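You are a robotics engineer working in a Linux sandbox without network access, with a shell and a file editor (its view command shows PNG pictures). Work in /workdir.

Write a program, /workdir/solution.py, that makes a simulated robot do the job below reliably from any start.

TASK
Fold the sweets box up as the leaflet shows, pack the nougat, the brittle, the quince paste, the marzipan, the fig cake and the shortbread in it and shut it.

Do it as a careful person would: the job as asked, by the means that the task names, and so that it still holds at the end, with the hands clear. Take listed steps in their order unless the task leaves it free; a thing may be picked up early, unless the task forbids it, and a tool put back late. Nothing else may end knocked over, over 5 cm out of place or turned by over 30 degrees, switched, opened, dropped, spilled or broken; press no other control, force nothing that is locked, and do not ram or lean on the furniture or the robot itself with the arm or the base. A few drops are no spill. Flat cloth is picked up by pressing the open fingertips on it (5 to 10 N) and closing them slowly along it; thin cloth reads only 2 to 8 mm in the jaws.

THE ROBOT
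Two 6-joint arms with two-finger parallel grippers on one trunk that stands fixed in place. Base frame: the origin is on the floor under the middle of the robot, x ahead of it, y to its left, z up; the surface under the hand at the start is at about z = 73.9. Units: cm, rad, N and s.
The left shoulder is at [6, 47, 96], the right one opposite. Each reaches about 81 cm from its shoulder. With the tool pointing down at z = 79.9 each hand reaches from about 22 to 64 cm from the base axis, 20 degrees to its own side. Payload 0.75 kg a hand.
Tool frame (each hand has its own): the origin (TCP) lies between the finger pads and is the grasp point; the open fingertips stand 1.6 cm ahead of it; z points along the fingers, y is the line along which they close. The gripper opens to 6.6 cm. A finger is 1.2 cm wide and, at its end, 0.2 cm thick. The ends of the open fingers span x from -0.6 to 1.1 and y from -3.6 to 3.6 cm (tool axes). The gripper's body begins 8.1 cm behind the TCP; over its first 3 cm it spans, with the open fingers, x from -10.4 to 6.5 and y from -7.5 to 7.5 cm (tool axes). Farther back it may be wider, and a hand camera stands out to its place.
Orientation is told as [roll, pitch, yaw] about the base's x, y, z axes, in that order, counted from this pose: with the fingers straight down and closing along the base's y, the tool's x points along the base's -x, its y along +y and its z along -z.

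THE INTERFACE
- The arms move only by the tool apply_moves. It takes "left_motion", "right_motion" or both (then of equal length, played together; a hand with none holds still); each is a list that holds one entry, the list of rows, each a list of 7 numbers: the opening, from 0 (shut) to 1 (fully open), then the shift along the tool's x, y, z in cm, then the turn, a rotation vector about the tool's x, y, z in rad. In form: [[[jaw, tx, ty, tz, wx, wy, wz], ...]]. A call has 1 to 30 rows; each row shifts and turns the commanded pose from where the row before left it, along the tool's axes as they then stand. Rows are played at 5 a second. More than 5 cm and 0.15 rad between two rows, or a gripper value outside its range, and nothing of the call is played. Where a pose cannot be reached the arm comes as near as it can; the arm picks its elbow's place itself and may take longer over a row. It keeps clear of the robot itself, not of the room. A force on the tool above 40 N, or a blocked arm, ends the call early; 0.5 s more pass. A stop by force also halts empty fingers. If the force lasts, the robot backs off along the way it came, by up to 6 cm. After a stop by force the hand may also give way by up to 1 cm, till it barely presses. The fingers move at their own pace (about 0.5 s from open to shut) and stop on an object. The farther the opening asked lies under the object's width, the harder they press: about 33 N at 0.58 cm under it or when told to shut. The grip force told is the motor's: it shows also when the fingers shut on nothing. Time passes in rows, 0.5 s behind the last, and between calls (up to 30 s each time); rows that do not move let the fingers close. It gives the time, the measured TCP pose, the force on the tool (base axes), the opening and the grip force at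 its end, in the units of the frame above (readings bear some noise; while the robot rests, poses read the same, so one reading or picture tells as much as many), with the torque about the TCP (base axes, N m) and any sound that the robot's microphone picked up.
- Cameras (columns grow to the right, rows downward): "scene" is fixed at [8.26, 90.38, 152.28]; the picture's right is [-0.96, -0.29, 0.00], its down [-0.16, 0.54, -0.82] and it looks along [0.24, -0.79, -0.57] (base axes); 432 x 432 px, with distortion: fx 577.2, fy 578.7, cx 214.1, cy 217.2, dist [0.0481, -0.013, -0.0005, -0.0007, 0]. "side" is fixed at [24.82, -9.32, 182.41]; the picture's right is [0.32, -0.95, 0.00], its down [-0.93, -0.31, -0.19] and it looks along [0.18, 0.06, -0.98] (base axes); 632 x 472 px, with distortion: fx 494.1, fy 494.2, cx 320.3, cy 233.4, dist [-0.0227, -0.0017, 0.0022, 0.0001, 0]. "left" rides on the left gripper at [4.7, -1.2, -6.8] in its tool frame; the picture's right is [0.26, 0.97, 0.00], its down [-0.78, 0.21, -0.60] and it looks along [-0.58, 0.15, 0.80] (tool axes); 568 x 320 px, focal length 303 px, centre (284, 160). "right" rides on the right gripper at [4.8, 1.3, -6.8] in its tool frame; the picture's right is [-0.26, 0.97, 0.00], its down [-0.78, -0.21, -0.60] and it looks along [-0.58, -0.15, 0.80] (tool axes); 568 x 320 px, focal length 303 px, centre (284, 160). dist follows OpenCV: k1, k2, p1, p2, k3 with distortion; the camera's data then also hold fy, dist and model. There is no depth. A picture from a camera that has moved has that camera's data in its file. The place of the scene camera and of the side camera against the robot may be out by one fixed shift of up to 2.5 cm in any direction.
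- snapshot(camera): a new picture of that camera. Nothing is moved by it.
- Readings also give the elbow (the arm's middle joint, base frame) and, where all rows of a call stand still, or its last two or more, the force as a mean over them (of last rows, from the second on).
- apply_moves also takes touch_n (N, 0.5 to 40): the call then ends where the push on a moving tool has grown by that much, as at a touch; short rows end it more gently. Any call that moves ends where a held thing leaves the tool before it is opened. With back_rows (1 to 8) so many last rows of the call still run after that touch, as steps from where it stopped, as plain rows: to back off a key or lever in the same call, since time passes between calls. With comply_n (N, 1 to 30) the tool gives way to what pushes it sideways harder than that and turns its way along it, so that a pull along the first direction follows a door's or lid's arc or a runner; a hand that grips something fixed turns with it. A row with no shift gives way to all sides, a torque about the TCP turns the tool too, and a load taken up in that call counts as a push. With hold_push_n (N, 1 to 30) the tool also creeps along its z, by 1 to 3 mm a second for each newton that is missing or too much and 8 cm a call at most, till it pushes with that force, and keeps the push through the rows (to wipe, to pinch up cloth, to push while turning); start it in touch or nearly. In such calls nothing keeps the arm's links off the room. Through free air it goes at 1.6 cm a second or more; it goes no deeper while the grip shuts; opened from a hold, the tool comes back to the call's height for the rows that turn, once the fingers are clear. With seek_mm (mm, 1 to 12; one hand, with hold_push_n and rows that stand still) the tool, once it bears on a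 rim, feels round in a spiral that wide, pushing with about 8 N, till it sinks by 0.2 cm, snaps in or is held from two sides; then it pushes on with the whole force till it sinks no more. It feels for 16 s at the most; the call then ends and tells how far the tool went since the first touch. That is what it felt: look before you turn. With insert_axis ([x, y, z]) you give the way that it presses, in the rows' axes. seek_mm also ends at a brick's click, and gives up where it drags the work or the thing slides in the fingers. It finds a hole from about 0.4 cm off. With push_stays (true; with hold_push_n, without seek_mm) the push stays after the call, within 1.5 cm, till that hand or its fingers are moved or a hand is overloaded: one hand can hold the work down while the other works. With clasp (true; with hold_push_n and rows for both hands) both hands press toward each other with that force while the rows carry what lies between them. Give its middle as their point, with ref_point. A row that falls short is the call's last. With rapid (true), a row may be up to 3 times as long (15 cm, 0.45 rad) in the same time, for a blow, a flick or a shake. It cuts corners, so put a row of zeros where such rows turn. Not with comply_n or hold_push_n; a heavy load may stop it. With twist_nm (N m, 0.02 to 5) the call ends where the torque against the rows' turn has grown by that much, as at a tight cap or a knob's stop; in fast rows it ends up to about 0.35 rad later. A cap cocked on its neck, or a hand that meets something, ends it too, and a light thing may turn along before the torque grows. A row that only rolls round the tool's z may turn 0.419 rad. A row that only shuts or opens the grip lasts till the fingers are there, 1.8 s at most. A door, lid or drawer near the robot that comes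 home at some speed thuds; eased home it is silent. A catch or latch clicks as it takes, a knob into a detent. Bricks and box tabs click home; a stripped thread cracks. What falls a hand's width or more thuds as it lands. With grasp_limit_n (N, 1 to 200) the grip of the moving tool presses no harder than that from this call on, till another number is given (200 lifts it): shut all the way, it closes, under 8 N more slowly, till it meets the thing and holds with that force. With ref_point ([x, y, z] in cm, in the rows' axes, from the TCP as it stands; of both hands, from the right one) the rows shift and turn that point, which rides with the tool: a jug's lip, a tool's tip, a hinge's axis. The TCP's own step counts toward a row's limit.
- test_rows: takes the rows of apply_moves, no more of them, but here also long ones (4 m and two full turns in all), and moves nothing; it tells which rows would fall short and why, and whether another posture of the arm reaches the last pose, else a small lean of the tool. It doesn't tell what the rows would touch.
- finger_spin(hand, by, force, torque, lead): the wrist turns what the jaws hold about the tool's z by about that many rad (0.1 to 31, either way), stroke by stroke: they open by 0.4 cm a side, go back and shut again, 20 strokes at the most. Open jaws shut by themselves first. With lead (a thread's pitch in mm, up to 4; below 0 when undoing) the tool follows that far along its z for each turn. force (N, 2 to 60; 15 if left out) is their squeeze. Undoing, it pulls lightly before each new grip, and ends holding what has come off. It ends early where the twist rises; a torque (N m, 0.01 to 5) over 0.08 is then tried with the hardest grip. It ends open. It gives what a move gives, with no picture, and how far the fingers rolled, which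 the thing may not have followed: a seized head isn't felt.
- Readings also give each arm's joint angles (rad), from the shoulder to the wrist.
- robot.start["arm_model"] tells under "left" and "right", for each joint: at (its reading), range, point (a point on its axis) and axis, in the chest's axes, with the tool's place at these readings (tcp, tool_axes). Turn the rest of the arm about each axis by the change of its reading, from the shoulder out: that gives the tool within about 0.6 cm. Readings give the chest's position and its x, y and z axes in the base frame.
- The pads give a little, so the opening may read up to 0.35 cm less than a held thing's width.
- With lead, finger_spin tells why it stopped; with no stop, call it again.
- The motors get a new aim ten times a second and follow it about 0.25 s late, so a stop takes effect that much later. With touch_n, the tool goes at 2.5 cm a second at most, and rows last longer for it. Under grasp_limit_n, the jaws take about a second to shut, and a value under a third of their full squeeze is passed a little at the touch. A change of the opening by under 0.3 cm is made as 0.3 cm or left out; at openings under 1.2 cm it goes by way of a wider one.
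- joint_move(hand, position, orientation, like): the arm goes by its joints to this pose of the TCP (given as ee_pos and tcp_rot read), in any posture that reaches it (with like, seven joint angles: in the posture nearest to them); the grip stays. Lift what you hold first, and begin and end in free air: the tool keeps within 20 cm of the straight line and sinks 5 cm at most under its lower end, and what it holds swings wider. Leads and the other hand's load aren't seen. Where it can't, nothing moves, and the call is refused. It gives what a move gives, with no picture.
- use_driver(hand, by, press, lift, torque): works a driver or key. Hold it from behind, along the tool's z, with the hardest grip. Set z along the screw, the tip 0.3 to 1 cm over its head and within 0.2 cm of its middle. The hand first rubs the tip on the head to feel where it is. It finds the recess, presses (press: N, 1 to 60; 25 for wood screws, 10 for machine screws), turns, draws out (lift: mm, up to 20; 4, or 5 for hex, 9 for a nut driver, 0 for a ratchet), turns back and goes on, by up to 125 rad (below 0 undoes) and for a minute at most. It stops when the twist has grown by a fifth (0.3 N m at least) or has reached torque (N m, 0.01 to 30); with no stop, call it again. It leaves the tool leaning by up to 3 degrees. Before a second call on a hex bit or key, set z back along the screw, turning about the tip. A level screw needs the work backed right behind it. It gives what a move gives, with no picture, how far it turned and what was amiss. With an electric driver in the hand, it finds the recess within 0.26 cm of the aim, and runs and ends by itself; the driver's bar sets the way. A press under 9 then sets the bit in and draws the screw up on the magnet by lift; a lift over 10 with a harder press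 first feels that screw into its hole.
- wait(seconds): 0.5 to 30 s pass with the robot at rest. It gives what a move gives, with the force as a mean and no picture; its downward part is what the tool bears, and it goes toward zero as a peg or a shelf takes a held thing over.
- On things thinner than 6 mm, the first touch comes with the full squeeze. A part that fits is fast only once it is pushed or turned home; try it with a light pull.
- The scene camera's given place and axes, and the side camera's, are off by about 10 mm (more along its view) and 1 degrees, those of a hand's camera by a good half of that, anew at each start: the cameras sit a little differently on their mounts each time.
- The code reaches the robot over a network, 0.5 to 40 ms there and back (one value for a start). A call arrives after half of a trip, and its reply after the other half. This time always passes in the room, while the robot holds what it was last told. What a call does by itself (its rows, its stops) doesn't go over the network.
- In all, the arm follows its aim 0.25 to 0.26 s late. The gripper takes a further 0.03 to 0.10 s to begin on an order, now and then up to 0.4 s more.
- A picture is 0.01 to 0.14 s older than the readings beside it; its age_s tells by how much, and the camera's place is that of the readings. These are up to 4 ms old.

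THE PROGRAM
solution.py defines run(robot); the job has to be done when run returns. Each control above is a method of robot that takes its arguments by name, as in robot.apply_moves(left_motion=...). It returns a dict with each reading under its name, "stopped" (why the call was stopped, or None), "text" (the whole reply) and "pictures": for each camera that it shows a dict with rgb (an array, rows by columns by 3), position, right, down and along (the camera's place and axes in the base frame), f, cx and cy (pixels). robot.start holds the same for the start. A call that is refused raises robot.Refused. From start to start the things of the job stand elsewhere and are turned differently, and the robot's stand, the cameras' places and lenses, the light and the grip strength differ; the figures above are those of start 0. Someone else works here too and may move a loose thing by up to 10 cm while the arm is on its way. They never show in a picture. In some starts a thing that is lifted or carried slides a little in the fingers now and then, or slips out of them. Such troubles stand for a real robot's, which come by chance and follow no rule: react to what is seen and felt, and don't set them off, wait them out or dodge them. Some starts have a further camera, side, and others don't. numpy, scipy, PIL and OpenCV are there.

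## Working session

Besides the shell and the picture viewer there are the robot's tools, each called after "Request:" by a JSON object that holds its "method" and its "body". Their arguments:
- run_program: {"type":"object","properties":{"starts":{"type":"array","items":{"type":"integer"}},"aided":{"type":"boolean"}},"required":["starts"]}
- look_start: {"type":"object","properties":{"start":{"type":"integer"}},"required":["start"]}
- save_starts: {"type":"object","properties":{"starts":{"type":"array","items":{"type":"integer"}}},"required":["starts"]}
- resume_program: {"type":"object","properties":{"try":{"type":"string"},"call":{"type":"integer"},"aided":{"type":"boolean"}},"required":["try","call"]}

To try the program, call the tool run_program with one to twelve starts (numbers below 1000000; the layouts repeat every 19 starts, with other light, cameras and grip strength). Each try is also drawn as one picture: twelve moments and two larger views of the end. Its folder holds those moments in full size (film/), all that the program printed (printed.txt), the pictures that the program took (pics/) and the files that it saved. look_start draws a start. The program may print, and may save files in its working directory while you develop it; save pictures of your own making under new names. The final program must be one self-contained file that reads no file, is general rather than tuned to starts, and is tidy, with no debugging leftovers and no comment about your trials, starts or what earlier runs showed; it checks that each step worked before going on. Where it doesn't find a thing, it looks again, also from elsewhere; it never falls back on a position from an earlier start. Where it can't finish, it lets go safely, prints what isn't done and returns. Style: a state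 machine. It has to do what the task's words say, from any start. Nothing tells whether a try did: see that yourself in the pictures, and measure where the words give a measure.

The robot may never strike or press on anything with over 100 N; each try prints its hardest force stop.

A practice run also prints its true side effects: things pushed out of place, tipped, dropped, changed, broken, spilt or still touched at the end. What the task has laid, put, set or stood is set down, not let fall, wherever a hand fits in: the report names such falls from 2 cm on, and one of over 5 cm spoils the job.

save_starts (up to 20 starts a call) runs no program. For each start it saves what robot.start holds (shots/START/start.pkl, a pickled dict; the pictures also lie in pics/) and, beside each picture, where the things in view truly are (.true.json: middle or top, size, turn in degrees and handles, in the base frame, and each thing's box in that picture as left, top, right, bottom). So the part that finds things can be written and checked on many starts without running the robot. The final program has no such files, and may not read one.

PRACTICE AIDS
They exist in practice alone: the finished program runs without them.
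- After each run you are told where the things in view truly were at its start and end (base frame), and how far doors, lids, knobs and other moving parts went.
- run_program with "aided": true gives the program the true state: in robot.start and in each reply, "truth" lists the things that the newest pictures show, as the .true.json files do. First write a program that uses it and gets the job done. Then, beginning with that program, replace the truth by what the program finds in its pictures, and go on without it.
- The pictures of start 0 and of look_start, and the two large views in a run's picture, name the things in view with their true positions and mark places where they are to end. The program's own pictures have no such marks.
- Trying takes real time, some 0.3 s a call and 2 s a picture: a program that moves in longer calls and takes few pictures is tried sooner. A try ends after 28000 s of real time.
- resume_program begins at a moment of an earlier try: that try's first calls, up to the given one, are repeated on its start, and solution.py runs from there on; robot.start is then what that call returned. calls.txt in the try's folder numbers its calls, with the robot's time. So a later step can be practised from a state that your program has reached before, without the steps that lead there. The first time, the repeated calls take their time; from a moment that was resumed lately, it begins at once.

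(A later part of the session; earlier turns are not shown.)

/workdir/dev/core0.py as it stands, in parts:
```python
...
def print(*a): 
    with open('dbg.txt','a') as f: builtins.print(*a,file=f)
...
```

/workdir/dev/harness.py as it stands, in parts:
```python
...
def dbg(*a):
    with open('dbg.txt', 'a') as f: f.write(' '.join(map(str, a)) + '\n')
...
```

```bash
cd /workdir; python3 - <<'E'
import re
for s in (1007,1014,1016,1019):
    L=open(f'runs/112_start{s}/dbg.txt').read().split('\n'); on=False; print('#####',s); last=''
    for l in L:
        if l.startswith('==='): on="('roll_in'" in l; 
        if not on: continue
        if l.startswith('===') or l.startswith('!!!'): print(l[:60])
        elif 'peek' in l: m=re.findall(r'(?:wt|iw):[\d.]+',l); print(re.sub(r'\s+',' ',last)[:95],'=>',*m)
        elif 'right lean' in l: print('      lean',l.split()[-1]) if 'bear' in l and last.split()[3][0]=='r' else 0
        elif re.match(r'\d+ ',l):
            if 'trim' not in l: last=l
            if 'seat_tabs l' in l or 'heard' in l or 'left the' in l: print('   ',l[:130])
E
```

```text
##### 1007
=== ('roll_in',) call 278 sim 434 real 993 at 22:45:27 pics 
!!! roll_in: the inner wall does not go down
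=== ('roll_in',) call 311 sim 481 real 1118 at 22:47:31 pics
339 519s <genexpr>.roll l[-5. 9.7 0.8]e[-0.5 -0.1 -0.2] F[-4 5 -2] j1.72 g4.9  => wt:45.4 iw:123.1
    341 521s roll_in.seat_tabs l[-5.   9.8  0.8]e[-0.5 -0.  -0.2] F[-1  1  2] j1.48 g7.3 
344 528s roll_in.seat_tabs r[ 7. 10.7 6.8]e[-0.2 -0.3 -0.3] F[-6 -4 2] j0.0 g19.2  => wt:59.3 iw:120.1
349 532s g.bear r[ 7.3 11. 5.4]e[0.1 0.1 0.1] F[ 3 9 22] j0.0 g19.1  => wt:61.2 iw:118.4
      lean 59.9
352 535s g.bear r[ 7.3 11. 5.3]e[ 0.1 -0. -0. ] F[ 4 12 29] j0.0 g19.1  => wt:67.7 iw:112.2
      lean 58.2
355 537s roll_in.seat_tabs r[ 7.3 10.7 6.4]e[ 0. 0.1 -0.6] F[ 7 4 -4] j0.0 g19.5  => wt:74.0 iw:106.3
360 542s g.bear r[ 7.3 10.4 5.3]e[ 0. -0.3 -0. ] F[ 2 9 25] j0.0 g19.2  => wt:74.5 iw:105.8
      lean 58.0
363 544s g.bear r[ 7.3 10.3 5.3]e[ 0. -0.3 -0.1] F[ 3 10 29] j0.0 g19.7  => wt:79.1 iw:101.3
      lean 56.7
    365 546s roll_in.seat_tabs r[ 7.3 10.3  5.3]e[ 0.  -0.4 -0.1] F[ 3 10 29] j0.0 g19.5  heard: click, click
369 552s hover.hover l[-2.8 8.7 7.6]e[0.2 0.1 0.2] F[0 3 2] j0.0 g19.3  => wt:79.4 iw:99.6
375 558s g.bear l[-3.1 8.7 5.1]e[-0.1 0.1 -0.3] F[ 4 -8 23] j0.0 g19.3  => wt:82.4 iw:97.2
378 560s g.bear l[-3.1 8.7 5. ]e[-0.1 0.1 -0.4] F[ 5 -11 30] j0.0 g19.5  => wt:89.5 iw:91.1
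##### 1014
=== ('roll_in',) call 287 sim 453 real 1041 at 22:46:15 pics
310 485s <genexpr>.roll l[-4.7 9.6 0.9]e[-0.2 -0.2 -0.1] F[-4 4 -1] j1.68 g2.2  => wt:47.1 iw:122.2
    312 487s roll_in.seat_tabs l[-4.7  9.8  0.9]e[-0.2 -0.1 -0.1] F[ 0 -2  2] j1.36 g5.2 
315 494s roll_in.seat_tabs r[ 7.2 10.7 6.6]e[-0.1 -0.3 -0.4] F[-5 -3 3] j0.0 g25.9  => wt:59.5 iw:120.0
320 498s g.bear r[ 7.3 10.8 5.3]e[ 0.1 -0.1 -0. ] F[-1 3 28] j0.0 g25.9  => wt:60.5 iw:119.0
      lean 59.3
323 501s g.bear r[ 7.3 10.8 5.3]e[ 0. -0.2 -0.1] F[ 4 8 27] j0.0 g25.6  => wt:62.4 iw:117.2
      lean 58.6
326 504s roll_in.seat_tabs r[ 7. 10.6 6.7]e[-0.3 -0.1 -0.4] F[ 8 5 -5] j0.0 g25.4  => wt:64.5 iw:115.3
330 508s g.bear r[ 7.3 10.6 5.3]e[ 0.1 -0.1 -0. ] F[-2 6 25] j0.0 g25.7  => wt:64.5 iw:115.3
      lean 58.4
333 510s g.bear r[ 7.3 10.5 5.3]e[ 0.1 -0.1 -0.1] F[ 3 10 28] j0.0 g25.4  => wt:67.1 iw:112.8
      lean 57.0
339 518s hover.hover l[-2.8 8.9 7.4]e[ 0.1 0.3 -0. ] F[-2 4 3] j0.0 g25.6  => wt:68.8 iw:109.1
343 522s g.press l[-3. 8.5 5.3]e[-0.1 -0.1 -0.1] F[-4 10 22] j0.0 g25.8  => wt:69.2 iw:108.7
348 526s g.bear l[-3.1 8.5 5.3]e[-0.1 -0.1 -0.1] F[ 0 1 32] j0.0 g25.3  => wt:69.4 iw:108.4
!!! roll_in: the front has sprung open
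=== ('roll_in',) call 363 sim 546 real 1291 at 22:50:25 pics
383 574s <genexpr>.roll l[-5.2 9.7 0.7]e[-0.7 -0.1 -0.3] F[-4 6 0] j1.64 g1.3  => wt:58.8 iw:116.1
    385 577s roll_in.seat_tabs l[-5.2  9.8  0.6]e[-0.7 -0.1 -0.4] F[-1 -1  4] j0.88 g8.9 
388 584s roll_in.seat_tabs r[ 6.9 10.8 6.8]e[-0.3 -0.2 -0.2] F[-5 -4 2] j0.0 g23.8  => wt:60.7 iw:118.8
393 589s g.bear r[ 7.4 10.9 5.3]e[ 0.2 -0.1 -0.1] F[ 1 4 22] j0.0 g24.0  => wt:64.5 iw:115.2
      lean 60.1
396 591s g.bear r[ 7.4 10.8 5.2]e[ 0.1 -0.1 -0.2] F[ 3 10 28] j0.0 g23.4  => wt:72.0 iw:108.1
      lean 58.1
399 594s roll_in.seat_tabs r[ 7.3 10.6 6.6]e[ 0. -0. -0.5] F[ 7 5 -4] j0.0 g24.2  => wt:78.8 iw:101.5
404 599s g.bear r[ 7.3 10.3 5.2]e[ 0.1 -0.4 -0.1] F[ 3 9 22] j0.0 g23.8  => wt:77.7 iw:102.6
      lean 58.7
    407 601s g.bear r[ 7.3 10.2  5.2]e[ 0.  -0.4 -0.2] F[ 0  8 31] j0.0 g25.1  heard: click, click
407 601s g.bear r[ 7.3 10.2 5.2]e[ 0. -0.4 -0.2] F[ 0 8 31] j0.0 g25.1 heard: click, click => wt:79.4 iw:101.0
      lean 56.5
413 610s hover.hover l[-2.9 8.8 7. ]e[ 0.1 0.2 -0.4] F[-2 4 2] j0.0 g26.3  => wt:79.7 iw:99.4
419 615s g.bear l[-3. 8.7 5.1]e[-0.1 0.1 -0.2] F[ 1 -3 24] j0.0 g25.8  => wt:88.0 iw:92.5
423 618s g.bear l[-3.1 8.7 5.1]e[-0.1 0.1 -0.3] F[ 6 -12 31] j0.0 g25.2  => wt:92.0 iw:88.6
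!!! roll_in: the front has sprung open
=== ('roll_in',) call 438 sim 639 real 1560 at 22:54:53 pics
!!! roll_in: the box does not look as it should
=== ('roll_in',) call 449 sim 652 real 1596 at 22:55:30 pics
!!! roll_in: the box does not look as it should
=== ('roll_in',) call 460 sim 664 real 1633 at 22:56:06 pics
!!! roll_in: the box does not look as it should
=== ('roll_in',) call 471 sim 677 real 1669 at 22:56:42 pics
!!! roll_in: the box does not look as it should
=== ('roll_in',) call 482 sim 689 real 1705 at 22:57:18 pics
!!! roll_in: the box does not look as it should
=== ('roll_in',) call 493 sim 702 real 1739 at 22:57:52 pics
##### 1016
=== ('roll_in',) call 291 sim 452 real 1024 at 22:45:58 pics
    311 482s <genexpr>.roll l[-5.   9.5  0.9]e[-0.5 -0.3 -0.1] F[-1  3  1] j1.62 g2.3 stopped in row 3 (left hand): the held thing lef
313 484s <genexpr>.roll l[-5. 9.5 1. ]e[-0.5 -0.4 -0. ] F[ 4 -12 -5] j1.67 g3.1  => wt:47.7 iw:121.2
    315 486s roll_in.seat_tabs l[-4.9  9.6  1.1]e[-0.4 -0.3  0.1] F[ 1 -3 -6] j1.41 g4.9 
318 492s roll_in.seat_tabs r[ 7.5 11. 7.6]e[0.2 0. 0.5] F[-6 -4 2] j0.0 g19.9  => wt:54.7 iw:121.1
323 497s g.bear r[ 7.4 10.9 5.6]e[ 0.1 -0. 0.3] F[ 4 7 24] j0.0 g19.7  => wt:62.0 iw:117.6
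      lean 59.9
326 499s g.bear r[ 7.4 10.8 5.5]e[ 0.1 -0.1 0.2] F[ 3 8 29] j0.0 g20.4  => wt:70.6 iw:109.5
      lean 58.5
329 502s roll_in.seat_tabs r[ 7. 10.7 6.5]e[-0.3 0. -0.5] F[ 6 4 -4] j0.0 g20.2  => wt:75.8 iw:104.4
334 506s g.bear r[ 7.3 10.4 5.5]e[ 0.1 -0.3 0.1] F[ 3 8 24] j0.0 g20.1  => wt:76.9 iw:103.4
      lean 58.6
    336 508s roll_in.seat_tabs r[ 7.3 10.3  5.5]e[ 0.1 -0.3  0.1] F[ 1  6 25] j0.0 g19.6  heard: click, click
337 509s g.bear r[ 7.3 10.3 5.4]e[ 0.1 -0.3 0.1] F[ 5 11 28] j0.0 g19.7  => wt:79.4 iw:101.0
      lean 57.5
343 517s hover.hover l[-2.8 8.7 7.4]e[0.1 0.1 0. ] F[-2 3 3] j0.0 g22.3  => wt:80.3 iw:98.8
349 522s g.bear l[-3.1 8.6 5.2]e[-0.1 -0. -0.2] F[ 4 -9 22] j0.0 g21.3  => wt:82.4 iw:96.7
353 525s g.bear l[-3.1 8.6 5.1]e[-0.2 0. -0.3] F[ 7 -14 31] j0.0 g21.9  => wt:91.0 iw:89.6
##### 1019
=== ('roll_in',) call 407 sim 585 real 1282 at 22:50:13 pics
429 615s <genexpr>.roll l[-5.1 9.6 0.5]e[-0.6 -0.3 -0.5] F[-2 2 -4] j1.56 g4.1  => wt:48.2 iw:123.3
    431 617s roll_in.seat_tabs l[-5.1  9.7  0.5]e[-0.6 -0.2 -0.5] F[-3  4  0] j1.25 g5.4 
434 624s roll_in.seat_tabs r[ 7.2 10.9 6.9]e[-0.1 -0.1 -0.2] F[-4 -3 2] j0.0 g26.2  => wt:59.4 iw:119.9
439 628s g.bear r[ 7.3 11. 5.5]e[ 0.1 -0. 0.2] F[ 4 8 23] j0.0 g25.5  => wt:64.4 iw:115.3
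      lean 60.0
442 631s g.bear r[ 7.3 10.9 5.4]e[ 0. -0.1 0.1] F[ 3 10 30] j0.0 g25.1  => wt:74.6 iw:105.6
      lean 58.6
    444 632s roll_in.seat_tabs r[ 7.3 10.8  5.4]e[ 0.  -0.1  0. ] F[ 4 10 29] j0.0 g25.8  heard: click, click
445 634s roll_in.seat_tabs r[ 6.9 10.4 6.3]e[-0.4 -0.3 -0.7] F[ 6 5 -4] j0.0 g25.5  => wt:79.7 iw:100.7
450 638s g.bear r[ 7.4 10.5 5.4]e[ 0.2 -0.1 0. ] F[ 0 5 23] j0.0 g25.5  => wt:79.7 iw:100.7
      lean 59.2
453 640s g.bear r[ 7.4 10.5 5.4]e[ 0.2 -0.1 0. ] F[ 5 11 27] j0.0 g25.6  => wt:79.7 iw:100.7
      lean 57.3
459 649s hover.hover l[-3. 8.7 7.1]e[-0. 0.1 -0.3] F[-2 4 3] j0.0 g25.9  => wt:79.9 iw:99.2
466 655s g.bear l[-3.1 8.8 5.1]e[-0.2 0.2 -0.3] F[ 4 -8 24] j0.0 g25.2  => wt:88.7 iw:91.8
469 657s g.bear l[-3.1 8.9 5.1]e[-0.2 0.2 -0.3] F[ 7 -12 30] j0.0 g25.3  => wt:91.2 iw:89.4
```

```bash
cd /workdir; sed -n "/=== ('shut'/,\$p" runs/112_start1016/dbg.txt | grep -v "trim\|jump.swing" | cut -c1-185 | head -75; echo; sed -n "/=== ('shut'/,\$p" runs/112_start1007/dbg.txt | grep -v "trim\|jump.swing" | cut -c1-185 | head -28
```

```text
=== ('shut',) call 575 sim 868 real 2064 at 23:03:17 pics 82
576 870s hover.rise l[-4.7 28.3 12.5]e[ 0.2 -0.4  0.5] F[ 0  0 -3] j0.0 g19.9 
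578 873s hover.hover l[0.2 8.4 8.4]e[ 0.3 -0.3  0.5] F[-1  3  2] j0.0 g20.4 
581 876s g.press l[0.1 8.8 5. ]e[ 0.1  0.1 -0.4] F[ 1 -1 13] j0.0 g19.9 
   fit 583 q0.74 n241 d1.3 x=32.8 y=-14.8 y=13.9 bw=1.8 l=24.7 | TRUE [33.0, -14.9] 14.0 t0 fw=89 wt=92 iw=87 f=71 ns=90 nfe=90 fs=90 ffe=90
584 879s hover.rise r[ -9.3 -33.7  25.8]e[-0.2  0.1  0.2] F[ 4 -1  1] j0.0 g21.5 
586 882s shut.hover r[ -0.  -40.3   6.3]e[-0.1  0.1 -0.2] F[-4  2  2] j0.0 g21.5 
588 888s _run_code.shut r[  0.7 -10.6   5.1]e[ 0.7 -0.1  0.8] F[ 4 -3  2] j0.0 g21.2 
589 891s _run_code.shut r[ 0.9 -7.4  6.7]e[0.8 0.2 1. ] F[1 0 5] j6.52 g0.1 
590 893s _run_code.shut l[ 0.1 13.8  6.8]e[ 0.1 -0.2 -0.2] F[ 2 -4 -4] j0.0 g19.4 
591 894s <genexpr>.tuck r[ 0.8 -7.4  6.6]e[0.8 0.2 1. ] F[3 0 5] j6.52 g0.0 
592 895s tuck.hover l[ 0.1 12.3 11.6]e[ 0.1  0.  -0.2] F[ 0  0 -4] j0.0 g19.5 
594 900s tuck.together l[0.2 7.9 5.5]e[0.1 0.1 0.1] F[-1  1  2] j0.0 g20.1 r[ 0.8 -7.   6.3]e[0.7 0.4 1.1] F[-1 -4  5] j6.59 g0.6 
595 901s <genexpr>.tuck r[ 0.7 -6.9  6.1]e[0.7 0.5 1.1] F[-4 -4 15] j6.55 g0.0 
596 902s <genexpr>.tuck l[-0.1 11.3  7.9]e[-0.1 -0.1  0. ] F[ 2 -5 -4] j0.0 g19.3 
597 904s <genexpr>.tuck r[ 0.8 -7.   6.1]e[0.7 0.4 1.5] F[-6 -7 22] j6.55 g0.1 
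598 905s hover.hover l[0.8 8.4 7.9]e[ 0.5  1.2 -0.5] F[-11  26  11] j0.0 g19.9 
601 908s g.press l[0.4 7.8 5. ]e[ 0.3  0.5 -0.4] F[ 1  7 14] j0.0 g20.4 
602 917s <genexpr>.press_lid 
603 918s <genexpr>.press_lid r[ 1.3 -8.5  6.8]e[ 1.6 -0.7  1.1] F[ 6 -6 12] j6.59 g1.0 
604 921s <genexpr>.press_lid l[-1. 18. 17.]e[-0.6 -1.6  1.6] F[ 2 -3 -2] j0.0 g20.3 
605 925s <genexpr>.press_lid 
606 926s picture.rise l[-1.  18.2 17. ]e[-0.7 -1.4  1.6] F[ 2 -4 -2] j6.59 g0.0 
   fit 608 q0.68 n209 d1.1 x=34.1 y=-15.4 y=15.5 bw=88.1 l=71.2 | TRUE [33.0, -15.6] 16.0 t0 bw=90 l=67 ns=90 nbe=90 nw=94 fs=90 fbe=90 fw=93
609 930s <genexpr>.tuck r[ 0.1 -6.9  6.7]e[-0.   0.5  1.1] F[-10  -4  21] j6.43 g0.1 
610 931s hover.rise l[-9.8 14.9 25.3]e[-0.9 -1.   1.1] F[-3  9 -3] j0.0 g20.8 
612 934s tuck.hover l[-1.3 11.2 13.3]e[-0.9 -1.4  1.6] F[ 3 -5 -3] j0.0 g21.4 
615 940s tuck.together l[0.3 7.5 5.1]e[ 0.2  0.3 -0.3] F[1 2 1] j0.0 g20.7 r[ 0.3 -6.7  6.5]e[0.1 0.7 1.2] F[-7 -7 17] j6.52 g0.1 
616 941s <genexpr>.tuck r[ 0.3 -6.6  6.1]e[0.1 0.7 1.2] F[-7 -6 22] j6.51 g0.1 
617 943s <genexpr>.tuck l[-0.1 11.4  7.6]e[-0.1 -0.  -0.2] F[ 2 -5 -3] j0.0 g21.0 
618 944s <genexpr>.tuck r[ 0.3 -6.5  5.8]e[0.1 0.7 1.1] F[-8 -3 21] j6.51 g0.1 
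619 945s hover.hover l[0.6 8.3 7.4]e[ 0.3  1.1 -1. ] F[-8 19  5] j0.0 g21.2 
622 948s g.press l[-1.   6.7  5.7]e[-0.8 -0.9  0.3] F[ 3 -7 10] j0.0 g21.6 
623 957s <genexpr>.press_lid 
624 958s <genexpr>.press_lid r[ 0.8 -7.8  6.7]e[ 0.9 -0.1  1.1] F[ 1 -3 10] j6.55 g0.0 
625 961s <genexpr>.press_lid l[-0.6 18.3 16.7]e[-0.3 -1.2  1.3] F[ 1 -4 -2] j0.0 g21.6 
626 966s <genexpr>.press_lid 
627 966s picture.rise l[-0.7 18.5 16.6]e[-0.5 -1.   1.2] F[ 1 -3  0] j6.59 g0.1 
   fit 629 q0.69 n208 d1.0 x=35.3 y=-16.0 y=16.6 bw=88.2 l=73.1 | TRUE [34.3, -16.2] 17.0 t0 bw=91 l=68 ns=90 nbe=103 nw=94 fs=89 fbe=103 fw=93
630 970s <genexpr>.tuck r[-0.  -6.9  6.7]e[-0.2  0.5  1.1] F[-10  -6  20] j6.43 g0.1 
631 971s hover.rise l[-9.4 14.8 24.9]e[-0.5 -0.9  0.7] F[-3  7 -3] j0.0 g21.4 
633 975s tuck.hover l[-1.  11.2 12.9]e[-0.7 -1.3  1.2] F[ 3 -5 -2] j0.0 g22.0 
636 980s tuck.together l[0.1 6.8 5.8]e[ 0.  -0.   0.4] F[1 0 4] j0.0 g22.3 r[ 0.6 -6.8  6.3]e[0.4 0.6 1. ] F[-1 -4  8] j6.57 g0.0 
637 982s <genexpr>.tuck r[ 0.6 -6.7  5.9]e[0.5 0.6 1. ] F[-3 -4 14] j6.52 g0.1 
638 983s <genexpr>.tuck l[-0.  11.5  7.7]e[-0.1  0.1 -0.2] F[ 2 -5 -4] j0.0 g21.7 
639 984s <genexpr>.tuck r[ 0.6 -7.   5.7]e[0.6 0.3 1. ] F[-1 -1 14] j6.51 g0.1 
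640 985s hover.hover l[-0.2  7.6  8.3]e[-0.3  0.1 -0.1] F[-2  4  0] j0.0 g22.1 
643 989s g.press l[0.2 7.5 5.4]e[0.1 0.2 0. ] F[ 3 -8 13] j0.0 g22.0 
644 997s <genexpr>.press_lid 
645 999s <genexpr>.press_lid r[ 0.  -7.3  6.1]e[-0.   0.1  0.4] F[ 0 -1  2] j6.57 g0.1 
646 1001s <genexpr>.press_lid l[ 0.5 19.2 15.5]e[0.5 0.  0.1] F[ 2 -4 -2] j0.0 g22.4 
647 1006s <genexpr>.press_lid 
648 1007s picture.rise l[ 0.4 19.4 15.5]e[0.4 0.1 0.1] F[ 3 -4 -1] j6.59 g0.0 
   fit 650 q0.73 n279 d1.0 x=35.1 y=-16.0 y=18.6 bw=84.3 l=76.5 | TRUE [34.8, -16.0] 18.0 t0 bw=87 l=74 ns=90 nbe=90 nw=93 fs=89 fbe=90 fw=93
651 1016s _run_code.shut r[ -0.  -30.   12.1]e[-0.  -0.1 -0. ] F[-5  2  1] j0.0 g22.0 
!!! shut: the lid does not stay shut
652 1017s let_go.release r[ -0.1 -33.8  13.9]e[-0.  -0.2  0.1] F[-4  2  1] j0.0 g21.7 
653 1018s let_go.rise r[ -0.1 -33.8  23.9]e[-0.  -0.2 -0.1] F[ 1  0 -3] j0.0 g21.7 
=== ('shut',) call 655 sim 1023 real 2505 at 23:10:39 pics 86
656 1024s picture.rise r[-12.3 -29.6  34.5]e[-0.1 -0.   0.1] F[-2  0 -3] j6.59 g0.1 
   fit 658 q0.74 n248 d0.7 x=34.5 y=-15.8 y=18.3 bw=54.6 l=57.4 | TRUE [34.7, -15.7] 18.0 t0 l=57 f=7 nw=93 ffe=90
659 1027s hover.rise l[14.3 50.3 20.4]e[0.3 0.4 0.4] F[ 3  0 -2] j0.0 g21.6 
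661 1030s hover.hover l[-0.2  8.8  8. ]e[-0.2  0.   0.1] F[-2  3  2] j0.0 g22.4 
664 1034s g.press l[0.  8.9 4.9]e[-0.   0.2 -0.4] F[ 1 -2 12] j0.0 g22.0 
   fit 666 q0.77 n255 d0.7 x=34.5 y=-15.9 y=18.4 bw=55.2 l=56.7 | TRUE [34.7, -15.7] 18.0 t0 fw=89 wt=92 iw=87 l=57 ns=90 nfe=90 fs=89 ffe=90
667 1036s hover.rise r[-13.4 -39.5  37.9]e[-0.2 -0.   0.3] F[ 3 -1  3] j0.0 g22.1 
669 1040s shut.hover r[ -0.2 -33.8  13.2]e[-0.2  0.   0. ] F[0 1 1] j0.0 g21.7 
672 1046s _run_code.shut r[  0.4 -10.3   4.6]e[0.4 0.2 0.3] F[ 5 -2 -4] j0.0 g22.2 
673 1049s _run_code.shut r[ 0.3 -7.3  5.8]e[0.3 0.2 0.2] F[ 0  0 -2] j6.57 g0.2 
674 1050s _run_code.shut l[-0.  13.8  6.9]e[ 0.  -0.2 -0.1] F[ 2 -4 -4] j0.0 g22.0 
675 1052s <genexpr>.tuck r[ 0.3 -7.4  5.9]e[0.3 0.2 0.2] F[ 0  0 -2] j6.57 g0.1 
676 1052s tuck.hover l[ 0.1 12.3 11.5]e[ 0.1 -0.  -0.3] F[ 0 -1 -5] j0.0 g22.4 
679 1058s tuck.together l[0.3 8.  5.7]e[0.3 0.2 0.3] F[0 1 3] j0.0 g21.8 r[ 0.8 -7.3  6.1]e[0.7 0.3 0.8] F[ 2 -5  0] j6.59 g1.0 
680 1060s <genexpr>.tuck r[ 0.9 -7.3  6.2]e[0.9 0.2 1.3] F[-1 -2  3] j6.52 g0.1 stopped in row 5 (right hand): the force on the tool changed by as much as was asked; the commanded pose 
681 1061s tuck.together l[ 0.  12.4  9.8]e[ 0.2 -0.4  1.2] F[ 2 -5 -3] j0.0 g21.7 r[ 1.  -7.2  6.9]e[0.9 0.6 1.3] F[ 3  1 12] j6.47 g0.0 

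=== ('shut',) call 602 sim 915 real 2197 at 23:05:31 pics 81
603 916s hover.rise l[-4.5 28.4 12.6]e[ 0.1 -0.3  0.6] F[ 0 -1 -4] j0.0 g19.3 
605 919s hover.hover l[0.2 8.6 8.9]e[ 0.2 -0.1  1.1] F[-1  2  2] j0.0 g19.3 
608 922s g.press l[0.1 8.8 5. ]e[ 0.   0.1 -0.4] F[ 3 -1 13] j0.0 g19.7 
   fit 610 q0.79 n264 d1.3 x=32.6 y=-14.7 y=13.5 bw=0.3 l=27.0 | TRUE [33.0, -14.3] 14.0 t0 fw=89 wt=90 iw=89 f=70 ns=89 nfe=90 fs=89 ffe=90
611 925s hover.rise r[ -9. -33.  26.]e[0.1 0.1 0.3] F[4 0 2] j0.0 g18.5 
613 928s shut.hover r[  0.2 -40.4   6.4]e[ 0.2 -0.1 -0.2] F[-4  3  3] j0.0 g18.0 
616 935s _run_code.shut r[  0.3 -10.4   5.2]e[0.3 0.  0.8] F[ 2 -6  4] j0.0 g18.3 
617 938s _run_code.shut r[ 0.1 -7.6  6.1]e[ 0.2 -0.1  0.4] F[-1 -2  4] j6.56 g0.1 
618 940s _run_code.shut l[-0.1 13.8  6.8]e[-0.1 -0.2 -0.2] F[ 1 -4 -4] j0.0 g19.5 
619 941s <genexpr>.tuck r[ 0.1 -7.5  5.9]e[ 0.2 -0.1  0.3] F[ 1  0 -1] j6.56 g0.5 
620 942s tuck.hover l[ 0.2 12.3 11.5]e[ 0.2  0.  -0.3] F[ 0  0 -4] j0.0 g19.4 
623 947s tuck.together l[0.1 7.9 5.4]e[0.  0.1 0. ] F[0 2 2] j0.0 g19.4 r[ 0.1 -7.   5.8]e[0.  0.3 0.5] F[-3 -4  2] j6.6 g1.2 
624 948s <genexpr>.tuck r[ 0.1 -6.9  5.5]e[0.1 0.3 0.6] F[-5 -4 10] j6.56 g0.0 
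625 950s <genexpr>.tuck l[-0.3 11.4  7.8]e[-0.3 -0.1 -0.1] F[ 2 -4 -4] j0.0 g19.7 
626 951s <genexpr>.tuck r[-0.  -7.1  4.8]e[-0.1  0.   0.1] F[-2 -1  4] j6.6 g0.7 
627 952s hover.hover l[-0.2  7.5  8.4]e[-0.3  0.1 -0. ] F[-3  4  2] j0.0 g19.3 
630 956s g.press l[-0.2  7.9  4.6]e[-0.3  0.5 -0.8] F[ 2 -5 13] j0.0 g19.8 
631 964s <genexpr>.press_lid 
632 966s <genexpr>.press_lid r[-0.2 -7.4  5.6]e[-0.2 -0.  -0.1] F[ 4  2 -3] j6.56 g0.0 
633 968s <genexpr>.press_lid l[-0.1 19.2 15.7]e[-0.1 -0.2  0.3] F[ 2 -3 -2] j0.0 g19.6 
634 973s <genexpr>.press_lid 
635 974s picture.rise l[-0.2 19.3 15.7]e[-0.2 -0.1  0.3] F[ 1 -2 -2] j6.56 g0.0 
   fit 637 q0.74 n247 d4.9 x=33.3 y=-14.2 y=13.5 bw=84.1 l=142.4 | TRUE [32.9, -14.1] 14.0 t0 bw=88 l=92 ns=90 nbe=92 nw=91 fs=90 fbe=92 fw=94
   fit 639 q0.70 n163 d11.2 x=33.0 y=-14.3 y=13.5 bw=83.9 l=155.7 | TRUE [32.9, -14.1] 14.0 t0 bw=88 l=92 ns=90 nbe=92 nw=91 fs=90 fbe=92 fw=94
640 980s _run_code.shut r[ -0.8 -13.9  19.5]e[-0.3 -0.2 -0.1] F[ 1  0 -3] j6.56 g0.0 
=== ('check',) call 640 sim 980 real 2357 at 23:08:11 pics 84
641 981s let_go.rise r[ -0.8 -13.8  23.9]e[-0.3 -0.1 -0.1] F[ 0 -1 -4] j6.56 g0.0 
```

```bash
cd /workdir; ls; wc -l src/*.py
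```

```text
__pycache__
dev
pics
runs
shots
solution.py
src
start0
view
  386 src/a_motion.py
  458 src/b_vision.py
  104 src/c_grips.py
  820 src/d_job.py
 1768 total
```

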